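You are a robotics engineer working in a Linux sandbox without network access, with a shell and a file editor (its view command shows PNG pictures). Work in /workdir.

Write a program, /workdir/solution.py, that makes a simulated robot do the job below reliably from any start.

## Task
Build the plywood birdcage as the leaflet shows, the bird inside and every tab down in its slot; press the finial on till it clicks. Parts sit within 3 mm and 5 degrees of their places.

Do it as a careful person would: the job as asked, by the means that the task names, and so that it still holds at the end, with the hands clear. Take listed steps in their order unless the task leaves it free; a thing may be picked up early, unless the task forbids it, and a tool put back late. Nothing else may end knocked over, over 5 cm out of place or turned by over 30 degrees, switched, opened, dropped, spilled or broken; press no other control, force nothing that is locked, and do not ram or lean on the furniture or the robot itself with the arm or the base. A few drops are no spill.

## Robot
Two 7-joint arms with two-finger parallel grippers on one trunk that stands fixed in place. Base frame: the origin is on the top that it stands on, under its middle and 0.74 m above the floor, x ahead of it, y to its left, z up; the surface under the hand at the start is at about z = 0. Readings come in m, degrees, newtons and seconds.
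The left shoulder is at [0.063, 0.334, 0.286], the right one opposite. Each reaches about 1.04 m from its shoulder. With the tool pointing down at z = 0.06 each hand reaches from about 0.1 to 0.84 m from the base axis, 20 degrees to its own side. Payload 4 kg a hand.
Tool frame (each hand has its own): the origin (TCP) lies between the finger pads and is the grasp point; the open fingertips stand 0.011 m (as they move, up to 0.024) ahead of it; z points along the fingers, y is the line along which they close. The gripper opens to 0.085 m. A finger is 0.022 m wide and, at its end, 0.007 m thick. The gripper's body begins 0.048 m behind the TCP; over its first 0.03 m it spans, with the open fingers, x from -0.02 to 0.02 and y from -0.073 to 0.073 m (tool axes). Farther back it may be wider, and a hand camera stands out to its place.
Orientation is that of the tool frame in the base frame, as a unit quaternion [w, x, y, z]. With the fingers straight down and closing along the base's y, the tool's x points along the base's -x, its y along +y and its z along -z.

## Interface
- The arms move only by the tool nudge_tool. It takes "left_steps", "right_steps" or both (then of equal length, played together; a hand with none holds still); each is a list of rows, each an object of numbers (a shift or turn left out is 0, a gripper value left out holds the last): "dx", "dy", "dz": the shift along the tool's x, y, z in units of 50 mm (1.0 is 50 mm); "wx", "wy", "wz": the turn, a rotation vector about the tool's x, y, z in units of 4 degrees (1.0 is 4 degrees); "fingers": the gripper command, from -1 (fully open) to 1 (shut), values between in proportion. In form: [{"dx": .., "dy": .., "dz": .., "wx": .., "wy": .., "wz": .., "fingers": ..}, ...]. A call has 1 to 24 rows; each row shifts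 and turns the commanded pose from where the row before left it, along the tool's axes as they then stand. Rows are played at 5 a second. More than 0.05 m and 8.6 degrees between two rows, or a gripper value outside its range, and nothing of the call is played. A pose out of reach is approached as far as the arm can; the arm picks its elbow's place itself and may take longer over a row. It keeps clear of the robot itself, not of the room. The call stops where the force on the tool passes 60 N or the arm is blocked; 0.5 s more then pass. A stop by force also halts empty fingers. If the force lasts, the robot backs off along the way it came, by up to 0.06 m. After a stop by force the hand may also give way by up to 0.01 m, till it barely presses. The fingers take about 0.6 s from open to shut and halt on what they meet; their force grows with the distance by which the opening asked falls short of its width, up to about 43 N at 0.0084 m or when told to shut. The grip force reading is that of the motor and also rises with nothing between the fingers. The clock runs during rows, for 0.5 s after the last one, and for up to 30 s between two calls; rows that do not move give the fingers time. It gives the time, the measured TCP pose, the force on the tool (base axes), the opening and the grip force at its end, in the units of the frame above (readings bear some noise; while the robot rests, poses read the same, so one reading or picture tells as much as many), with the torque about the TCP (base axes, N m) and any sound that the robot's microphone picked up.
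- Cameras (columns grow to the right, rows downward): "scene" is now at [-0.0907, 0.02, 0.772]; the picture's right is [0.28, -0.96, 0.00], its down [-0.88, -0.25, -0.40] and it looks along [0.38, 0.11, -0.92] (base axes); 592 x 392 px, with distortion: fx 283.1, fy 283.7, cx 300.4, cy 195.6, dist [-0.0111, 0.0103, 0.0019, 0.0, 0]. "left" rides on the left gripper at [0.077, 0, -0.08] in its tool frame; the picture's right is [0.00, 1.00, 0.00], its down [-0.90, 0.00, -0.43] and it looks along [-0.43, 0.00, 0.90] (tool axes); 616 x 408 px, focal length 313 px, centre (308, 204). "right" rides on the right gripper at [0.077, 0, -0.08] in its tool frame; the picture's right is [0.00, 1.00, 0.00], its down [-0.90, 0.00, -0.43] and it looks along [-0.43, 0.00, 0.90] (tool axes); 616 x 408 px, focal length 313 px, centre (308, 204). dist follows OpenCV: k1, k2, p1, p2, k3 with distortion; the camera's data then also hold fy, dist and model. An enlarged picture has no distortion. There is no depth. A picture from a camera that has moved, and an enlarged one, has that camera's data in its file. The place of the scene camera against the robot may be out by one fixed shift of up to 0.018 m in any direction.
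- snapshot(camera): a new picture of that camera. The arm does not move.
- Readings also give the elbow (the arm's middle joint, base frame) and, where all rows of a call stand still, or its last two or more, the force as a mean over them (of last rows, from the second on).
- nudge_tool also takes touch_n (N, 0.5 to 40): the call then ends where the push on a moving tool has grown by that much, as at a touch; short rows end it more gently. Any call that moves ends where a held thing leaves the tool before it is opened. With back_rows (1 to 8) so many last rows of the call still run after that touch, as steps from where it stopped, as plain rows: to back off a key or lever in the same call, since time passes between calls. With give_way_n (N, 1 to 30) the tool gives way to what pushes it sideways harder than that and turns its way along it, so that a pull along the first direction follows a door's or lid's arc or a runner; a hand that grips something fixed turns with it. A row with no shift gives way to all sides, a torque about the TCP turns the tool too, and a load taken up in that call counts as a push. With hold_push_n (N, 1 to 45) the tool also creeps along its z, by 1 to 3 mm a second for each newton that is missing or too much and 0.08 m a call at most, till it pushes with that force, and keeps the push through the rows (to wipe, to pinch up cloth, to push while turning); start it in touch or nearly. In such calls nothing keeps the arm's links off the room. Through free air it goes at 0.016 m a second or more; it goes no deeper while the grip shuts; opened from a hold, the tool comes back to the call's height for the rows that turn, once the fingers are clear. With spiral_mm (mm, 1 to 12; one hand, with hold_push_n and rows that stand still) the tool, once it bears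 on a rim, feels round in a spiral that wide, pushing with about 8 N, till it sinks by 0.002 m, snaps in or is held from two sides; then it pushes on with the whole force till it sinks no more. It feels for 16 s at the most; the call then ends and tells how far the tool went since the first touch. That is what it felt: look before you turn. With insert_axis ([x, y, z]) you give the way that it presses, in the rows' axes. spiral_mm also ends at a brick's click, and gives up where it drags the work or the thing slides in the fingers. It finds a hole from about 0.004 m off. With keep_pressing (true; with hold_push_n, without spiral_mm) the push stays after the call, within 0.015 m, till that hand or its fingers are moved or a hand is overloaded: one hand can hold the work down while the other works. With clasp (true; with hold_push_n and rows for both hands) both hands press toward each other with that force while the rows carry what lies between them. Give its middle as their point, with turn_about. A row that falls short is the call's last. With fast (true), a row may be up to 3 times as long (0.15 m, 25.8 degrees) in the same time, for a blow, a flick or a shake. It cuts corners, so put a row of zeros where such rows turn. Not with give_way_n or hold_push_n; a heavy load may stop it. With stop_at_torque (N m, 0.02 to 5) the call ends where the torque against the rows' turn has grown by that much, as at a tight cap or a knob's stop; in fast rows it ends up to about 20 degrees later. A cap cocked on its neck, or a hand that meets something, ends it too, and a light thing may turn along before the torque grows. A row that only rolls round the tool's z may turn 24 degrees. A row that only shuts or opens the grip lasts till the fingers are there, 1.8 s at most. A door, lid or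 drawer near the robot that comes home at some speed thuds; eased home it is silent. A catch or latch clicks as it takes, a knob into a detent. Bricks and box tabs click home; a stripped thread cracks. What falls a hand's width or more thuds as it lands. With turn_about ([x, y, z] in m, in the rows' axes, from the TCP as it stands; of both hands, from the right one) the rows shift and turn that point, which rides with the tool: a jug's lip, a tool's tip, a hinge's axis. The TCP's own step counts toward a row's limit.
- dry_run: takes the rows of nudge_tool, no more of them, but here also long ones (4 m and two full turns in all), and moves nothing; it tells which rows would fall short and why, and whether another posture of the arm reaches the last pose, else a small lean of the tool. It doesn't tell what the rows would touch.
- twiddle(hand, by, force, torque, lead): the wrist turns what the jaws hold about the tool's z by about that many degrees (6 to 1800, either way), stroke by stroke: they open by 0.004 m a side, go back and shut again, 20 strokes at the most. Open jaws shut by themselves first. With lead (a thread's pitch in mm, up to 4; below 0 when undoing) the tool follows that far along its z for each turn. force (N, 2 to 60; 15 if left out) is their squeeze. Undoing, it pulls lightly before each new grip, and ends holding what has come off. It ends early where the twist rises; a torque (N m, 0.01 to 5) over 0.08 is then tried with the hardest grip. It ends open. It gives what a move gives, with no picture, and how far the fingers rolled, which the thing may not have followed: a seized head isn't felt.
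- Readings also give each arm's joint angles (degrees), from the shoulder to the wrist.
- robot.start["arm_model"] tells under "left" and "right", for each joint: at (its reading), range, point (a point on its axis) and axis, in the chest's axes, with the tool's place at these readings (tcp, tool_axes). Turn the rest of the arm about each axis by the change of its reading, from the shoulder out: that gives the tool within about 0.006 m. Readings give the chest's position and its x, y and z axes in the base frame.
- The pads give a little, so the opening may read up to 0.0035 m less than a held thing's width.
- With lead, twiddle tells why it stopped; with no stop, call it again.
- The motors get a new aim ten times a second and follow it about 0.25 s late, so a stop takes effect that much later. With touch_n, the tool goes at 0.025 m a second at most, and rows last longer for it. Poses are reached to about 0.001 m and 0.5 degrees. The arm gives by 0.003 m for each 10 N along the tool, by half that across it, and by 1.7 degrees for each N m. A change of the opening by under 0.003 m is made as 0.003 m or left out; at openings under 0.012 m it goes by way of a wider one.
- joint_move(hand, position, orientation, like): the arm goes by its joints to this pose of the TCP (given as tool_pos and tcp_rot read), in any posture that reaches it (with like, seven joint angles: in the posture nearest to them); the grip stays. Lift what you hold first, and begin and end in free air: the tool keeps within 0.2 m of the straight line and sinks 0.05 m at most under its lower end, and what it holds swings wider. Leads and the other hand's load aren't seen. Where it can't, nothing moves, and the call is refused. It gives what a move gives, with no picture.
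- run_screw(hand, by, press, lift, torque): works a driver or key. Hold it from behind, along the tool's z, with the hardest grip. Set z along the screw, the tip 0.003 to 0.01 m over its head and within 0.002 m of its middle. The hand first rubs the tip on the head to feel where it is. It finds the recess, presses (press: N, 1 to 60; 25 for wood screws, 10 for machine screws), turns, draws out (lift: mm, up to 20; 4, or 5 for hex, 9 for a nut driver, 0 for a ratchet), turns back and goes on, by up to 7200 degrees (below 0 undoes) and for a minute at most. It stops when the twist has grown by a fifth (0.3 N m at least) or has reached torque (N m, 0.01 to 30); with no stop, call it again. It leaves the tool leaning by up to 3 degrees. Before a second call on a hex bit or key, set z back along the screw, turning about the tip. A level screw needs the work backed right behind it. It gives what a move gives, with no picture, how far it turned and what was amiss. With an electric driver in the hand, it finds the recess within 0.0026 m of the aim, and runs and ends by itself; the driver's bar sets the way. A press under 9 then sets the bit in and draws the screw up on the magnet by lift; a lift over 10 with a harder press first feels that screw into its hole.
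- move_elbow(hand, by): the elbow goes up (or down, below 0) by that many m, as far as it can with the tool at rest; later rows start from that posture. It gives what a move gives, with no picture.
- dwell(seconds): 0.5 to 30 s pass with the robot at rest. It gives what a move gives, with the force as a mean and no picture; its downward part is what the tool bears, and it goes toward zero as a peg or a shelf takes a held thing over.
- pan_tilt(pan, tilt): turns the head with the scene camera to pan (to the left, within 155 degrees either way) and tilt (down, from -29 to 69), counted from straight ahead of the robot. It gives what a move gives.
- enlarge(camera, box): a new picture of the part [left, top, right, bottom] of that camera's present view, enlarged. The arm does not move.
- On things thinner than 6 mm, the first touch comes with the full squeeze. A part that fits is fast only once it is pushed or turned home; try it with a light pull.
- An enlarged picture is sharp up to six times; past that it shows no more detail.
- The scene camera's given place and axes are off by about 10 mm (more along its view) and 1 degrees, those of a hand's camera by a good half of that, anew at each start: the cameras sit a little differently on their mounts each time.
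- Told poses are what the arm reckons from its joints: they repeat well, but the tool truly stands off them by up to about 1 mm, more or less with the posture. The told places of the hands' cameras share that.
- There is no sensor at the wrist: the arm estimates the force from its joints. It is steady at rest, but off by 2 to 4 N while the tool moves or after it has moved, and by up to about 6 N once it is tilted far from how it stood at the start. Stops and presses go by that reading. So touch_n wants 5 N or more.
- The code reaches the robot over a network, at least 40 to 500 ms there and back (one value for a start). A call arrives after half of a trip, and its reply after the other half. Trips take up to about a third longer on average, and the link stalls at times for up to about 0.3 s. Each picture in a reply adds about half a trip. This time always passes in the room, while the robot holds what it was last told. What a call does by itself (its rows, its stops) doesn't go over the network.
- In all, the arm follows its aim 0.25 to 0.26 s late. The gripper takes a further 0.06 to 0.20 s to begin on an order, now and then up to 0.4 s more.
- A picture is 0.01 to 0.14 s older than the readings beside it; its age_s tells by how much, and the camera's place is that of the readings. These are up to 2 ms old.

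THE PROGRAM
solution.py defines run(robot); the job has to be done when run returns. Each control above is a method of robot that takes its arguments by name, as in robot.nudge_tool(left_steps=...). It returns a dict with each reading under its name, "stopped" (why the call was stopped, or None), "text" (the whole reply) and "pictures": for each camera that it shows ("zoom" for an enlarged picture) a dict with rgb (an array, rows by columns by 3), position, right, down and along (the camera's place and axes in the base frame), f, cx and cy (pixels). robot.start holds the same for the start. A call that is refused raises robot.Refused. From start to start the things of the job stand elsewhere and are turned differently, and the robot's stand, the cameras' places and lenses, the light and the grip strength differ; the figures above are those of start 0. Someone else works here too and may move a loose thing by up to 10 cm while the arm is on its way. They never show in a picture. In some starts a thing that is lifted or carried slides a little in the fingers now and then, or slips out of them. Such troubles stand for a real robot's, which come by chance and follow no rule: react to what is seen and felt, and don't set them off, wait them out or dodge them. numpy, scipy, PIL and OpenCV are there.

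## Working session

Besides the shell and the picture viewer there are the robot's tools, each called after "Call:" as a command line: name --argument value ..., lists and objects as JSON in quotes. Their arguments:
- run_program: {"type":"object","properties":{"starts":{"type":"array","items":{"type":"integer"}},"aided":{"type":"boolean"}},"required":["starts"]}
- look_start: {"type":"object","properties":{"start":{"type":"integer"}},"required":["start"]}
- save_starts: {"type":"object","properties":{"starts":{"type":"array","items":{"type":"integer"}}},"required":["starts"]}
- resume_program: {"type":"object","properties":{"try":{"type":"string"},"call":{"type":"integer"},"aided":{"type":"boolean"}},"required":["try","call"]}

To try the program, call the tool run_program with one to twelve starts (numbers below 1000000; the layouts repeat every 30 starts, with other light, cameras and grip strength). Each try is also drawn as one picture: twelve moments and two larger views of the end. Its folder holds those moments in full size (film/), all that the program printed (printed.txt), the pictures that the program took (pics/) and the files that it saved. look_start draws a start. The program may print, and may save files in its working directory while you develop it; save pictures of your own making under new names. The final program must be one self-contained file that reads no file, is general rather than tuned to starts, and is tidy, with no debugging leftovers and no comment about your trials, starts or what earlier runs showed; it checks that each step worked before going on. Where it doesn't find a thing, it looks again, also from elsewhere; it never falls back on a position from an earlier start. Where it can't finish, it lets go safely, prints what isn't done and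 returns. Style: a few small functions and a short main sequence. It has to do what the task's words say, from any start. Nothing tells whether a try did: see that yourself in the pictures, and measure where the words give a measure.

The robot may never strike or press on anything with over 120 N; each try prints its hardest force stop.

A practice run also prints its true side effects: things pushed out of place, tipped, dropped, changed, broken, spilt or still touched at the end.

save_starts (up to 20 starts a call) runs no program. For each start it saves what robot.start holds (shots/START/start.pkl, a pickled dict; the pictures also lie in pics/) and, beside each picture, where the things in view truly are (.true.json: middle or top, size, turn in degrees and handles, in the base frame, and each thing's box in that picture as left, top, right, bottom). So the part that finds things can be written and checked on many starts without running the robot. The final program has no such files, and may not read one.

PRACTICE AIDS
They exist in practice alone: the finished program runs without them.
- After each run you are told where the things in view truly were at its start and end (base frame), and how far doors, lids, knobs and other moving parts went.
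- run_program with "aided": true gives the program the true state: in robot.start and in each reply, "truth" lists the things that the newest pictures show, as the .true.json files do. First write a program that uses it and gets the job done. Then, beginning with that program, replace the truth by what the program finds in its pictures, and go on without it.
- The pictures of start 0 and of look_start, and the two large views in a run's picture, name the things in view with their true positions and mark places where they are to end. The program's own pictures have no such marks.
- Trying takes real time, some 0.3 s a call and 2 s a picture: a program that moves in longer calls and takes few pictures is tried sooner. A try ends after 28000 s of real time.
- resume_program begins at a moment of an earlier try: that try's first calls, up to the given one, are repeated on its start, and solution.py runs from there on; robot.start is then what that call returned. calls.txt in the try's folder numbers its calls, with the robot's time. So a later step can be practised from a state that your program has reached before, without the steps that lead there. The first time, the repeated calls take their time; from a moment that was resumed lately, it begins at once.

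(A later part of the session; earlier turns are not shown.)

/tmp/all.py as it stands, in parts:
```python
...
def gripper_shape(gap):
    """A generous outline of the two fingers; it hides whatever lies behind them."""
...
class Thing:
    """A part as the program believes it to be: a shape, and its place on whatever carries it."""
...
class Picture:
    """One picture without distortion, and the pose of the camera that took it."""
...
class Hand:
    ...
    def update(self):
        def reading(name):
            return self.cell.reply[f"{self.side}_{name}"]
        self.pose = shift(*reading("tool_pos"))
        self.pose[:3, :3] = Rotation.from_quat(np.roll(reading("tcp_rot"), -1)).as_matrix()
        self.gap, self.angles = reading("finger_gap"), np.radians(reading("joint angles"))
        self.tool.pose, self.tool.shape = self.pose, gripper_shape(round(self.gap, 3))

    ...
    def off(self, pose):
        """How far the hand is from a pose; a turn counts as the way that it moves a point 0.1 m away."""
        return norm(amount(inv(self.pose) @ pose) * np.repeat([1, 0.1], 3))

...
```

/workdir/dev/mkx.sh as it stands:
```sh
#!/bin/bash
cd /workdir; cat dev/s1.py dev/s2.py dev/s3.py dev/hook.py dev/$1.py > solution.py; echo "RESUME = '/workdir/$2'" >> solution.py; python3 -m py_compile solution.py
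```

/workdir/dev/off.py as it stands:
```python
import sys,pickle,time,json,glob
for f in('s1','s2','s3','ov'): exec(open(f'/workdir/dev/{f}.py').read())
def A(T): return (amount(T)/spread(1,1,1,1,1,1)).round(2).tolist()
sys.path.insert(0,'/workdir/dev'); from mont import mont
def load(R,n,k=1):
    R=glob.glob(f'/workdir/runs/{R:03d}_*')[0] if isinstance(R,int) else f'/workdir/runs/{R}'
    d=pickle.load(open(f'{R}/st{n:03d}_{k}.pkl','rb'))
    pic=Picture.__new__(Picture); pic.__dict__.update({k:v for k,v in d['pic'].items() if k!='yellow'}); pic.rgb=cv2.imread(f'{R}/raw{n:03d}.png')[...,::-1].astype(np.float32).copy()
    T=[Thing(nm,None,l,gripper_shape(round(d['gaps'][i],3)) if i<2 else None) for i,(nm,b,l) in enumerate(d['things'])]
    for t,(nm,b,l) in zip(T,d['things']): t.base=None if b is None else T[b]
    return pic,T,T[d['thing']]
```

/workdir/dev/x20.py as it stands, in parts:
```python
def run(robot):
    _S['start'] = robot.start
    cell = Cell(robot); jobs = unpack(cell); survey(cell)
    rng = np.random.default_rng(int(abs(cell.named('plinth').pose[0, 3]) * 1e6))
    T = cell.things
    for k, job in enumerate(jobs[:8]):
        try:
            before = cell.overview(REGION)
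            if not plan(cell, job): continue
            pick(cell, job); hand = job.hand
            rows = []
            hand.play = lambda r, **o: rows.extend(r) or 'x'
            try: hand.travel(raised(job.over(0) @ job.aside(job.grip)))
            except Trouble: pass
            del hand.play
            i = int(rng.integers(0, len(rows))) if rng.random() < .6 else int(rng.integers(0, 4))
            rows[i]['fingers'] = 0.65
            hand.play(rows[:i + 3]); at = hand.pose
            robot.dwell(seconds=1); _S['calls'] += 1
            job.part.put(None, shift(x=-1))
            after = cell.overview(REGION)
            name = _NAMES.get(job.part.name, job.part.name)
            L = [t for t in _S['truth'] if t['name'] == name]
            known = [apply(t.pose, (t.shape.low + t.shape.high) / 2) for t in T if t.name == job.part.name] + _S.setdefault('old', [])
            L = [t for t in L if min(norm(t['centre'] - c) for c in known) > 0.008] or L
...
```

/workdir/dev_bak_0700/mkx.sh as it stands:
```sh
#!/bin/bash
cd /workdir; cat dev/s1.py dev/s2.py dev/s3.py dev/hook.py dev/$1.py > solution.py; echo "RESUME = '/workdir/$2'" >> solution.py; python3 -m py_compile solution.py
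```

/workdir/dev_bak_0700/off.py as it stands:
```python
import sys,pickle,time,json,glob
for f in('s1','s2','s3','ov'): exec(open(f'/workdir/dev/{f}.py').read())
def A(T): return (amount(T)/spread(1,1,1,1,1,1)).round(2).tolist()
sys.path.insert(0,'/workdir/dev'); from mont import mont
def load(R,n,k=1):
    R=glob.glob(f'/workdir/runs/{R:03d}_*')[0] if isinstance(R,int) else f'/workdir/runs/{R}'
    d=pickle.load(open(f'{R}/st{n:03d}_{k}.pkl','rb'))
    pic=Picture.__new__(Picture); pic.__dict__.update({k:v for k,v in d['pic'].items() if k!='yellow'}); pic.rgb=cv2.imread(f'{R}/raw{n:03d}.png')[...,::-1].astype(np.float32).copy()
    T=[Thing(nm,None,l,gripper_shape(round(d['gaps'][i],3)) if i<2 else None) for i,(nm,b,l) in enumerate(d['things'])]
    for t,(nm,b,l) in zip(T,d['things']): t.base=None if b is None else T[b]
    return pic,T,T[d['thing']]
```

Call:
run_program --starts '[3,4,10,22]' --aided true

```text
start 3: the program ran to its end; ended at 453 s after 185 calls; force stops 0; side effects: cage frame is still touched; picture: runs/034_start3/film.png
truly, at the start (base frame, m): cage plinth middle [0.268, 0.013, 0.009], turned 155.0 degrees; cage door middle [0.159, 0.269, 0.06], turned -109.0 degrees; cage side middle [0.215, 0.25, 0.06], turned -109.0 degrees; cage side middle [0.272, 0.231, 0.06], turned -109.0 degrees; cage side middle [0.329, 0.211, 0.06], turned -109.0 degrees; yellow bird middle [0.237, -0.172, 0.04], turned -86.0 degrees; roof frame middle [0.149, -0.204, 0.025], turned -86.0 degrees; slotted arch middle [0.294, -0.194, 0.035], turned -86.0 degrees; spiked arch middle [0.354, -0.19, 0.04], turned -86.0 degrees; yellow finial middle [0.461, -0.059, 0.008], turned -44.0 degrees; birdcage leaflet middle [0.595, -0.029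, 0.133], turned -90.0 degrees; parts board middle [0.231, -0.198, 0.011], turned -86.0 degrees; dark arm middle [0.338, -0.368, 0.008], turned 0.0 degrees; slotted stand middle [0.244, 0.24, 0.009], turned -109.0 degrees; masking tape middle [0.623, -0.328, 0.013], turned -90.0 degrees; pale arm middle [0.338, -0.433, 0.008], turned 0.0 degrees
truly, at the end (base frame, m): cage plinth middle [0.268, 0.013, 0.009], turned 155.0 degrees; cage door middle [0.273, 0.13, 0.02], turned 152.0 degrees; cage side middle [0.206, -0.016, 0.02], turned -43.0 degrees; cage side middle [0.214, 0.254, 0.02], turned -110.0 degrees; cage side middle [0.381, 0.192, 0.013], turned -109.0 degrees; yellow bird middle [0.246, -0.07, 0.01], turned -155.0 degrees; roof frame middle [0.289, 0.539, 0.327], turned 50.0 degrees; slotted arch middle [0.294, -0.194, 0.035], turned -86.0 degrees; spiked arch middle [0.354, -0.19, 0.04], turned -86.0 degrees; yellow finial middle [0.461, -0.059, 0.008], turned -44.0 degrees; ribbon reel middle [0.218, 0.6, 0.008], turned -75.0 degrees; button tin middle [0.333, 0.6, 0.008], turned -110.0 degrees; cross foot middle [0.318, -0.498, 0.01], turned 0.0 degrees; winder foot middle [0.318, -0.673, 0.01], turned -90.0 degrees; pale arm middle [0.338, -0.433, 0.008], turned 0.0 degrees; dark arm middle [0.338, -0.368, 0.008], turned 0.0 degrees
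truly, parts that move: pink mailer right outer wall turns from 90 (shut) to 0 (open) degrees: -0 at the start, -0 to -0 on the way, -0 at the end; pink mailer right inner wall turns from 90 (shut) to 0 (open) degrees: 0 at the start, 0 to 0 on the way, 0 at the end; pink mailer right front ear turns from 90 (shut) to 0 (open) degrees: -0 at the start, -0 to -0 on the way, -0 at the end; pink mailer right lid wing turns from 90 (shut) to 0 (open) degrees: 0 at the start, 0 to 0 on the way, 0 at the end; pink mailer right back ear turns from 90 (shut) to 0 (open) degrees: 0 at the start, 0 to 0 on the way, 0 at the end; pink mailer right wall top turns from 90 (shut) to 0 (open) degrees: -0 at the start, -0 to -0 on the way, -0 at the end
0 yellow bird row 5 of 12 at [ 0.253 -0.08   0.261] [{'centre': [0.245, -0.068, 0.01], 'yaw': -155.0, 'tilt': 81}]
1 cage door row 26 of 29 at [0.239 0.049 0.264] [{'centre': [0.273, 0.13, 0.02], 'yaw': 152.0, 'tilt': 90}]
2 cage side row 15 of 19 at [ 0.25  -0.008  0.26 ] [{'centre': [0.206, -0.016, 0.02], 'yaw': -43.0, 'tilt': 90}]
3 cage side row 2 of 17 at [0.274 0.206 0.259] [{'centre': [0.214, 0.254, 0.02], 'yaw': -110.0, 'tilt': 90}]
4 cage side row 2 of 11 at [0.322 0.157 0.261] [{'centre': [0.381, 0.192, 0.013], 'yaw': -109.0, 'tilt': 102}]
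5 roof frame row 3 of 12 at [ 0.195 -0.141  0.26 ] [{'centre': [0.29, 0.539, 0.329], 'yaw': 50.0, 'tilt': 0}]

start 4: the program ran to its end; ended at 447 s after 204 calls; force stops 0; side effects: cage frame is still touched; picture: runs/034_start4/film.png
truly, at the start (base frame, m): cage plinth middle [0.356, 0.06, 0.009], turned 131.0 degrees; cage door middle [0.281, 0.242, 0.06], turned -65.0 degrees; cage side middle [0.335, 0.267, 0.06], turned -65.0 degrees; cage side middle [0.39, 0.293, 0.06], turned -65.0 degrees; cage side middle [0.444, 0.318, 0.06], turned -65.0 degrees; yellow bird middle [0.365, -0.12, 0.04], turned -84.0 degrees; roof frame middle [0.278, -0.156, 0.025], turned -84.0 degrees; slotted arch middle [0.423, -0.14, 0.035], turned -84.0 degrees; spiked arch middle [0.482, -0.134, 0.04], turned -84.0 degrees; yellow finial middle [0.473, 0.001, 0.008], turned 49.0 degrees; birdcage leaflet middle [0.644, 0.065, 0.133], turned -92.0 degrees; parts board middle [0.36, -0.147, 0.011], turned -84.0 degrees; slotted stand middle [0.362, 0.28, 0.009], turned -65.0 degrees; dark arm middle [0.388, -0.318, 0.008], turned 0.0 degrees; masking tape middle [0.673, -0.278, 0.013], turned -90.0 degrees; pale arm middle [0.388, -0.383, 0.008], turned 0.0 degrees
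truly, at the end (base frame, m): cage plinth middle [0.356, 0.06, 0.009], turned 131.0 degrees; cage door middle [0.279, 0.05, 0.018], turned -47.0 degrees; cage side middle [0.285, 0.243, 0.02], turned -65.0 degrees; cage side middle [0.391, 0.293, 0.06], turned -65.0 degrees; cage side middle [0.491, 0.251, 0.014], turned -103.0 degrees; yellow bird middle [0.421, 0.124, 0.006], turned -127.0 degrees; roof frame middle [0.23, 0.592, 0.327], turned -130.0 degrees; slotted arch middle [0.423, -0.14, 0.035], turned -84.0 degrees; spiked arch middle [0.482, -0.134, 0.04], turned -84.0 degrees; yellow finial middle [0.473, 0.001, 0.008], turned 49.0 degrees; ribbon reel middle [0.268, 0.65, 0.008], turned -75.0 degrees; winder foot middle [0.368, -0.623, 0.01], turned -90.0 degrees; button tin middle [0.383, 0.65, 0.008], turned -110.0 degrees; cross foot middle [0.368, -0.448, 0.01], turned 0.0 degrees; pale arm middle [0.388, -0.383, 0.008], turned 0.0 degrees; red peg middle [0.433, -0.803, 0.031], turned -90.0 degrees
truly, parts that move: pink mailer right front ear turns from 90 (shut) to 0 (open) degrees: -0 at the start, -0 to -0 on the way, -0 at the end; pink mailer right inner wall turns from 90 (shut) to 0 (open) degrees: 0 at the start, 0 to 0 on the way, 0 at the end; pink mailer right wall top turns from 90 (shut) to 0 (open) degrees: -0 at the start, -0 to -0 on the way, -0 at the end; pink mailer right outer wall turns from 90 (shut) to 0 (open) degrees: -0 at the start, -0 to -0 on the way, -0 at the end
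0 yellow bird row 9 of 10 at [0.354 0.062 0.259] [{'centre': [0.421, 0.124, 0.006], 'yaw': -127.0, 'tilt': 94}]
1 cage door row 7 of 9 at [0.323 0.033 0.259] [{'centre': [0.279, 0.05, 0.018], 'yaw': -47.0, 'tilt': 107}]
2 cage side row 1 of 39 at [0.338 0.262 0.261] [{'centre': [0.285, 0.243, 0.02], 'yaw': -65.0, 'tilt': 90}]
3 cage side row 0 of 15 at [0.392 0.295 0.26 ] [{'centre': [0.391, 0.293, 0.06], 'yaw': -65.0, 'tilt': 0}]
4 cage side row 9 of 33 at [0.428 0.25  0.26 ] [{'centre': [0.491, 0.251, 0.014], 'yaw': -103.0, 'tilt': 97}]
5 roof frame row 3 of 30 at [ 0.325 -0.132  0.26 ] [{'centre': [0.23, 0.592, 0.326], 'yaw': -130.0, 'tilt': 0}]

start 10: the program ran to its end; ended at 416 s after 194 calls; force stops 0; side effects: cage frame is still touched; picture: runs/034_start10/film.png
truly, at the start (base frame, m): cage plinth middle [0.213, 0.035, 0.009], turned 90.0 degrees; cage door middle [0.258, 0.238, 0.06], turned -109.0 degrees; cage side middle [0.315, 0.219, 0.06], turned -109.0 degrees; cage side middle [0.371, 0.2, 0.06], turned -109.0 degrees; cage side middle [0.428, 0.18, 0.06], turned -109.0 degrees; yellow bird middle [0.253, -0.17, 0.04], turned -80.0 degrees; roof frame middle [0.169, -0.211, 0.025], turned -80.0 degrees; slotted arch middle [0.311, -0.186, 0.035], turned -80.0 degrees; spiked arch middle [0.37, -0.175, 0.04], turned -80.0 degrees; yellow finial middle [0.424, 0.027, 0.008], turned 25.0 degrees; birdcage leaflet middle [0.591, 0.042, 0.133], turned -89.0 degrees; slotted stand middle [0.343, 0.209, 0.009], turned -109.0 degrees; parts board middle [0.25, -0.196, 0.011], turned -80.0 degrees; dark arm middle [0.338, -0.368, 0.008], turned 0.0 degrees; masking tape middle [0.623, -0.328, 0.013], turned -90.0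 degrees; pale arm middle [0.338, -0.433, 0.008], turned 0.0 degrees
truly, at the end (base frame, m): cage plinth middle [0.213, 0.035, 0.009], turned 90.0 degrees; cage door middle [0.172, 0.239, 0.002], turned 173.0 degrees; cage side middle [0.215, 0.03, 0.02], turned -33.0 degrees; cage side middle [0.222, 0.125, 0.015], turned -166.0 degrees; cage side middle [0.374, 0.199, 0.02], turned -109.0 degrees; yellow bird middle [0.224, -0.146, 0.019], turned -148.0 degrees; roof frame middle [0.29, 0.541, 0.325], turned 50.0 degrees; slotted arch middle [0.311, -0.185, 0.035], turned -80.0 degrees; spiked arch middle [0.37, -0.175, 0.04], turned -80.0 degrees; yellow finial middle [0.424, 0.027, 0.008], turned 25.0 degrees; ribbon reel middle [0.218, 0.6, 0.008], turned -75.0 degrees; button tin middle [0.333, 0.6, 0.008], turned -110.0 degrees; cross foot middle [0.318, -0.498, 0.01], turned 0.0 degrees; winder foot middle [0.318, -0.673, 0.01], turned -90.0 degrees; pale arm middle [0.338, -0.433, 0.008], turned 0.0 degrees; pink mailer right inner wall middle [0.244, 0.726, 0.002], turned to 0.0 degrees (shut 90.0, open 0.0)
truly, parts that move: pink mailer right inner wall turns from 90 (shut) to 0 (open) degrees: 0 at the start, 0 to 0 on the way, 0 at the end; pink mailer right outer wall turns from 90 (shut) to 0 (open) degrees: -0 at the start, -0 to -0 on the way, -0 at the end; pink mailer right front ear turns from 90 (shut) to 0 (open) degrees: -0 at the start, -0 to -0 on the way, -0 at the end; pink mailer right wall top turns from 90 (shut) to 0 (open) degrees: -0 at the start, -0 to -0 on the way, -0 at the end; pink mailer right back ear turns from 90 (shut) to 0 (open) degrees: 0 at the start, 0 to 0 on the way, 0 at the end
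0 yellow bird row 4 of 12 at [ 0.237 -0.094  0.259] [{'centre': [0.224, -0.146, 0.019], 'yaw': -148.0, 'tilt': 99}]
1 cage door row 7 of 11 at [0.182 0.06  0.259] [{'centre': [0.216, 0.233, 0.039], 'yaw': 88.0, 'tilt': 90}]
2 cage side row 13 of 19 at [0.233 0.035 0.26 ] [{'centre': [0.215, 0.03, 0.02], 'yaw': -33.0, 'tilt': 90}]
3 cage side row 15 of 17 at [0.213 0.076 0.26 ] [{'centre': [0.222, 0.125, 0.015], 'yaw': -166.0, 'tilt': 103}]
4 cage side row 2 of 30 at [0.415 0.171 0.26 ] [{'centre': [0.374, 0.199, 0.02], 'yaw': -109.0, 'tilt': 90}]
5 roof frame row 3 of 12 at [ 0.192 -0.144  0.261] [{'centre': [0.291, 0.541, 0.324], 'yaw': 50.0, 'tilt': 0}]

start 22: the program ran to its end; ended at 408 s after 186 calls; force stops 0; side effects: cage frame is still touched; picture: runs/034_start22/film.png
truly, at the start (base frame, m): cage plinth middle [0.218, 0.045, 0.009], turned 108.0 degrees; cage door middle [0.275, 0.212, 0.06], turned -76.0 degrees; cage side middle [0.333, 0.227, 0.06], turned -76.0 degrees; cage side middle [0.391, 0.242, 0.06], turned -76.0 degrees; cage side middle [0.449, 0.257, 0.06], turned -76.0 degrees; yellow bird middle [0.329, -0.147, 0.04], turned -76.0 degrees; roof frame middle [0.248, -0.194, 0.025], turned -76.0 degrees; slotted arch middle [0.389, -0.159, 0.035], turned -76.0 degrees; spiked arch middle [0.447, -0.145, 0.04], turned -76.0 degrees; yellow finial middle [0.502, 0.043, 0.008], turned 59.0 degrees; birdcage leaflet middle [0.63, 0.005, 0.133], turned -90.0 degrees; slotted stand middle [0.362, 0.235, 0.009], turned -76.0 degrees; parts board middle [0.328, -0.174, 0.011], turned -76.0 degrees; dark arm middle [0.388, -0.318, 0.008], turned 0.0 degrees; masking tape middle [0.673, -0.278, 0.013], turned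 -90.0 degrees; pale arm middle [0.388, -0.383, 0.008], turned 0.0 degrees
truly, at the end (base frame, m): cage plinth middle [0.218, 0.045, 0.009], turned 108.0 degrees; cage door middle [0.275, 0.214, 0.06], turned -76.0 degrees; cage side middle [0.246, -0.045, 0.013], turned 17.0 degrees; cage side middle [0.391, 0.243, 0.06], turned -76.0 degrees; cage side middle [0.258, 0.057, 0.06], turned 108.0 degrees; yellow bird middle [0.336, -0.144, 0.042], turned -77.0 degrees; roof frame middle [0.29, 0.541, 0.326], turned 50.0 degrees; slotted arch middle [0.389, -0.159, 0.035], turned -76.0 degrees; spiked arch middle [0.447, -0.145, 0.04], turned -76.0 degrees; yellow finial middle [0.502, 0.043, 0.008], turned 59.0 degrees; ribbon reel middle [0.268, 0.65, 0.008], turned -75.0 degrees; winder foot middle [0.368, -0.623, 0.01], turned -90.0 degrees; button tin middle [0.383, 0.65, 0.008], turned -110.0 degrees; cross foot middle [0.368, -0.448, 0.01], turned 0.0 degrees; pink mailer right inner wall middle [0.294, 0.776, 0.002], turned to 0.0 degrees (shut 90.0, open 0.0); pale arm middle [0.388, -0.383, 0.008], turned 0.0 degrees
truly, parts that move: pink mailer right inner wall turns from 90 (shut) to 0 (open) degrees: 0 at the start, 0 to 0 on the way, 0 at the end; pink mailer right wall top turns from 90 (shut) to 0 (open) degrees: -0 at the start, -0 to -0 on the way, -0 at the end; pink mailer right outer wall turns from 90 (shut) to 0 (open) degrees: -0 at the start, -0 to -0 on the way, -0 at the end
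0 yellow bird row 0 of 12 at [ 0.329 -0.147  0.223] [{'centre': [0.336, -0.144, 0.042], 'yaw': -77.0, 'tilt': 14}]
1 cage door row 0 of 11 at [0.274 0.213 0.261] [{'centre': [0.275, 0.213, 0.06], 'yaw': -76.0, 'tilt': 0}]
2 cage side row 16 of 17 at [0.228 0.006 0.262] [{'centre': [0.246, -0.045, 0.013], 'yaw': 17.0, 'tilt': 101}]
3 cage side row 0 of 15 at [0.392 0.24  0.264] [{'centre': [0.391, 0.243, 0.06], 'yaw': -76.0, 'tilt': 0}]
4 cage side row 32 of 33 at [0.257 0.058 0.26 ] [{'centre': [0.258, 0.057, 0.06], 'yaw': 108.0, 'tilt': 0}]
5 roof frame row 3 of 13 at [ 0.27  -0.158  0.261] [{'centre': [0.292, 0.54, 0.329], 'yaw': 50.0, 'tilt': 0}]
```

```bash
cd /workdir && sed -i "s/for k, job in enumerate(jobs\[:8\]):/for k, job in [(k, jobs[k]) for k in (7, 6, 5, 0)]:/; s/rows\[i\]\['fingers'\] = 0.65/rows[i]['fingers'] = 1 - 2 * (job.how.width + 11) \/ 85/" dev/x20.py && dev/mkx.sh x20 none
cat > dev/fall.py <<'E'
exec(open('/workdir/dev/off.py').read())
def loadfall(f):
    d=pickle.load(open(f,'rb'))
    def P(x):
        p=Picture.__new__(Picture); p.__dict__.update({k:v for k,v in x.items() if k!='yellow'}); return p
    d['before'],d['after'],d['pics']=P(d['before']),P(d['after']),[P(x) for x in d['pics']]
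    T=[Thing(nm,None,l,gripper_shape(round(d['gaps'][i],3)) if i<2 else None) for i,(nm,b,l) in enumerate(d['things'])]
    for t,(nm,b,l) in zip(T,d['things']): t.base=None if b is None else T[b]
    d['T']=T; d['part']=T[d['thing']]; return d
def bgr(p): return p.rgb[...,::-1].clip(0,255).astype(np.uint8).copy()
def grid(ims,cols,scale,out):
    ims=[cv2.resize(i,None,fx=scale,fy=scale,interpolation=cv2.INTER_AREA) for i in ims]; h,w=max(i.shape[0] for i in ims),max(i.shape[1] for i in ims)
    M=np.zeros((h*-(-len(ims)//cols),w*cols,3),np.uint8)
    for k,i in enumerate(ims): M[k//cols*h:k//cols*h+i.shape[0],k%cols*w:k%cols*w+i.shape[1]]=i
    cv2.imwrite(out,M)
E
python3 - <<'E'
exec(open('/workdir/dev/fall.py').read())
F=[f for f in sorted(glob.glob('/workdir/runs/034_*/fall[0-4].pkl'))]
D=[loadfall(f) for f in F]
grid([bgr(d['pics'][0]) for d in D if d['pics']],4,0.62,'/tmp/a.png')
ims=[]
for d in D[:20:2]:
    x=np.abs(cv2.GaussianBlur(d['after'].rgb-d['before'].rgb,(0,0),1)).max(2)
    ims.append(cv2.cvtColor((x*5).clip(0,255).astype(np.uint8),cv2.COLOR_GRAY2BGR))
print(D[0]['after'].rgb.shape,D[0]['after'].f)
grid([bgr(D[2]['after']),bgr(D[8]['after'])]+ims,3,0.8,'/tmp/b.png')
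E
```

```text
(393, 592, 3) 424.1
```

Call:
run_program --starts '[0,11,14]' --aided true

```text
start 0: the program ran to its end; ended at 304 s after 144 calls; force stops 0; side effects: none; picture: runs/035_start0/film.png
truly, at the start (base frame, m): cage plinth middle [0.333, 0.126, 0.009], turned -162.0 degrees; cage door middle [0.18, 0.29, 0.06], turned -63.0 degrees; cage side middle [0.234, 0.316, 0.06], turned -63.0 degrees; cage side middle [0.287, 0.343, 0.06], turned -63.0 degrees; cage side middle [0.341, 0.37, 0.06], turned -63.0 degrees; yellow bird middle [0.377, -0.066, 0.04], turned -74.0 degrees; roof frame middle [0.298, -0.116, 0.025], turned -74.0 degrees; slotted arch middle [0.437, -0.076, 0.035], turned -74.0 degrees; spiked arch middle [0.495, -0.059, 0.04], turned -74.0 degrees; yellow finial middle [0.223, 0.053, 0.008], turned 25.0 degrees; parts board middle [0.377, -0.093, 0.011], turned -74.0 degrees; slotted stand middle [0.261, 0.33, 0.009], turned -63.0 degrees; birdcage leaflet middle [0.647, 0.117, 0.133], turned -90.0 degrees; dark arm middle [0.388, -0.268, 0.008], turned 0.0 degrees; button tin middle [0.383, 0.7, 0.008], turned -110.0 degrees; tape dispenser middle [0.678, 0.63, 0.036], turned -76.0 degrees
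truly, at the end (base frame, m): cage plinth middle [0.333, 0.126, 0.009], turned -162.0 degrees; cage door middle [0.18, 0.29, 0.06], turned -63.0 degrees; cage side middle [0.234, 0.316, 0.06], turned -63.0 degrees; cage side middle [0.287, 0.343, 0.06], turned -63.0 degrees; cage side middle [0.341, 0.37, 0.06], turned -63.0 degrees; yellow bird middle [0.375, -0.07, 0.04], turned -107.0 degrees; roof frame middle [0.353, 0.055, 0.018], turned 87.0 degrees; slotted arch middle [0.463, -0.064, 0.016], turned -74.0 degrees; spiked arch middle [0.521, -0.049, 0.013], turned -73.0 degrees; yellow finial middle [0.223, 0.053, 0.008], turned 25.0 degrees; parts board middle [0.377, -0.092, 0.011], turned -74.0 degrees; dark arm middle [0.388, -0.268, 0.008], turned 0.0 degrees; ribbon reel middle [0.268, 0.7, 0.008], turned -75.0 degrees; birdcage leaflet middle [0.647, 0.117, 0.133], turned -90.0 degrees; pale arm middle [0.388, -0.333, 0.008], turned 0.0 degrees; button tin middle [0.383, 0.7, 0.008], turned -110.0 degrees
truly, parts that move: pink mailer right inner wall turns from 90 (shut) to 0 (open) degrees: 0 at the start, 0 to 0 on the way, 0 at the end; pink mailer right wall top turns from 90 (shut) to 0 (open) degrees: -0 at the start, -0 to -0 on the way, -0 at the end
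7 spiked arch row 3 of 16 at [ 0.469 -0.081  0.26 ] [{'centre': [0.521, -0.05, 0.013], 'yaw': -72.0, 'tilt': 112}]
6 slotted arch row 1 of 32 at [ 0.438 -0.074  0.26 ] [{'centre': [0.464, -0.065, 0.016], 'yaw': -73.0, 'tilt': 90}]
5 roof frame row 3 of 10 at [ 0.311 -0.032  0.26 ] [{'centre': [0.353, 0.055, 0.018], 'yaw': 87.0, 'tilt': 168}]
0 trouble the bird is not in its place

start 11: the program ran to its end; ended at 310 s after 137 calls; force stops 0; side effects: none; picture: runs/035_start11/film.png
truly, at the start (base frame, m): cage plinth middle [0.327, 0.02, 0.009], turned 155.0 degrees; cage door middle [0.237, 0.18, 0.06], turned -90.0 degrees; cage side middle [0.297, 0.18, 0.06], turned -90.0 degrees; cage side middle [0.357, 0.179, 0.06], turned -90.0 degrees; cage side middle [0.417, 0.179, 0.06], turned -90.0 degrees; yellow bird middle [0.297, -0.134, 0.04], turned -94.0 degrees; roof frame middle [0.206, -0.154, 0.025], turned -94.0 degrees; slotted arch middle [0.35, -0.163, 0.035], turned -94.0 degrees; spiked arch middle [0.41, -0.167, 0.04], turned -94.0 degrees; yellow finial middle [0.381, -0.145, 0.023], turned 142.0 degrees; birdcage leaflet middle [0.576, -0.02, 0.133], turned -89.0 degrees; slotted stand middle [0.327, 0.18, 0.009], turned -90.0 degrees; parts board middle [0.288, -0.159, 0.011], turned -94.0 degrees; dark arm middle [0.338, -0.368, 0.008], turned 0.0 degrees; masking tape middle [0.623, -0.328, 0.013], turned -90.0 degrees; tape dispenser middle [0.628, 0.53, 0.036], turned -76.0 degrees
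truly, at the end (base frame, m): cage plinth middle [0.327, 0.02, 0.009], turned 155.0 degrees; cage door middle [0.237, 0.18, 0.06], turned -90.0 degrees; cage side middle [0.297, 0.18, 0.06], turned -90.0 degrees; cage side middle [0.357, 0.179, 0.06], turned -90.0 degrees; cage side middle [0.417, 0.179, 0.06], turned -90.0 degrees; yellow bird middle [0.334, -0.134, 0.02], turned -56.0 degrees; roof frame middle [0.205, -0.149, 0.025], turned -94.0 degrees; slotted arch middle [0.245, -0.151, 0.028], turned 166.0 degrees; spiked arch middle [0.292, -0.144, 0.016], turned -64.0 degrees; yellow finial middle [0.381, -0.146, 0.022], turned -163.0 degrees; parts board middle [0.288, -0.158, 0.011], turned -94.0 degrees; birdcage leaflet middle [0.576, -0.02, 0.133], turned -89.0 degrees; dark arm middle [0.338, -0.368, 0.008], turned 0.0 degrees; ribbon reel middle [0.218, 0.6, 0.008], turned -75.0 degrees; button tin middle [0.333, 0.6, 0.008], turned -110.0 degrees; pale arm middle [0.338, -0.433, 0.008], turned 0.0 degrees
7 spiked arch row 18 of 40 at [ 0.306 -0.149  0.26 ] [{'centre': [0.292, -0.144, 0.016], 'yaw': -64.0, 'tilt': 90}]
6 slotted arch row 17 of 28 at [ 0.252 -0.156  0.259] [{'centre': [0.248, -0.178, 0.029], 'yaw': 160.0, 'tilt': 72}]
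5 roof frame row 1 of 24 at [ 0.207 -0.111  0.26 ] [{'centre': [0.206, -0.149, 0.025], 'yaw': -94.0, 'tilt': 0}]
0 yellow bird row 3 of 10 at [ 0.307 -0.08   0.259] [{'centre': [0.334, -0.134, 0.02], 'yaw': -56.0, 'tilt': 94}]

start 14: the program ran to its end; ended at 275 s after 127 calls; force stops 0; side effects: none; picture: runs/035_start14/film.png
truly, at the start (base frame, m): cage plinth middle [0.325, 0.03, 0.009], turned -37.0 degrees; cage door middle [0.223, 0.202, 0.06], turned -90.0 degrees; cage side middle [0.283, 0.201, 0.06], turned -90.0 degrees; cage side middle [0.343, 0.201, 0.06], turned -90.0 degrees; cage side middle [0.403, 0.201, 0.06], turned -90.0 degrees; yellow bird middle [0.332, -0.137, 0.04], turned -85.0 degrees; roof frame middle [0.245, -0.171, 0.025], turned -85.0 degrees; slotted arch middle [0.389, -0.158, 0.035], turned -85.0 degrees; spiked arch middle [0.449, -0.152, 0.04], turned -85.0 degrees; yellow finial middle [0.389, -0.283, 0.008], turned 21.0 degrees; birdcage leaflet middle [0.596, 0.036, 0.133], turned -90.0 degrees; parts board middle [0.327, -0.163, 0.011], turned -85.0 degrees; slotted stand middle [0.313, 0.201, 0.009], turned -90.0 degrees; dark arm middle [0.338, -0.368, 0.008], turned 0.0 degrees; masking tape middle [0.623, -0.328, 0.013], turned -90.0 degrees; tape dispenser middle [0.628, 0.53, 0.036], turned -76.0 degrees
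truly, at the end (base frame, m): cage plinth middle [0.325, 0.03, 0.009], turned -37.0 degrees; cage door middle [0.223, 0.202, 0.06], turned -90.0 degrees; cage side middle [0.283, 0.201, 0.06], turned -90.0 degrees; cage side middle [0.343, 0.201, 0.06], turned -90.0 degrees; cage side middle [0.403, 0.201, 0.06], turned -90.0 degrees; yellow bird middle [0.294, -0.085, 0.015], turned -169.0 degrees; roof frame middle [0.245, -0.171, 0.025], turned -85.0 degrees; slotted arch middle [0.389, -0.158, 0.035], turned -85.0 degrees; spiked arch middle [0.239, -0.136, 0.03], turned 11.0 degrees; yellow finial middle [0.389, -0.283, 0.008], turned 21.0 degrees; parts board middle [0.327, -0.163, 0.011], turned -85.0 degrees; ribbon reel middle [0.218, 0.6, 0.008], turned -75.0 degrees; dark arm middle [0.338, -0.368, 0.008], turned 0.0 degrees; button tin middle [0.333, 0.6, 0.008], turned -110.0 degrees; birdcage leaflet middle [0.596, 0.036, 0.133], turned -90.0 degrees; slotted stand middle [0.313, 0.201, 0.009], turned -90.0 degrees
truly, parts that move: pink mailer right outer wall turns from 90 (shut) to 0 (open) degrees: -0 at the start, -0 to -0 on the way, -0 at the end
7 spiked arch row 38 of 40 at [ 0.226 -0.173  0.259] [{'centre': [0.239, -0.136, 0.03], 'yaw': 11.0, 'tilt': 90}]
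6 trouble a part slipped out of the left hand
5 trouble the roof frame is not in its place
0 yellow bird row 4 of 12 at [ 0.33  -0.074  0.259] [{'centre': [0.294, -0.085, 0.015], 'yaw': -169.0, 'tilt': 110}]
```

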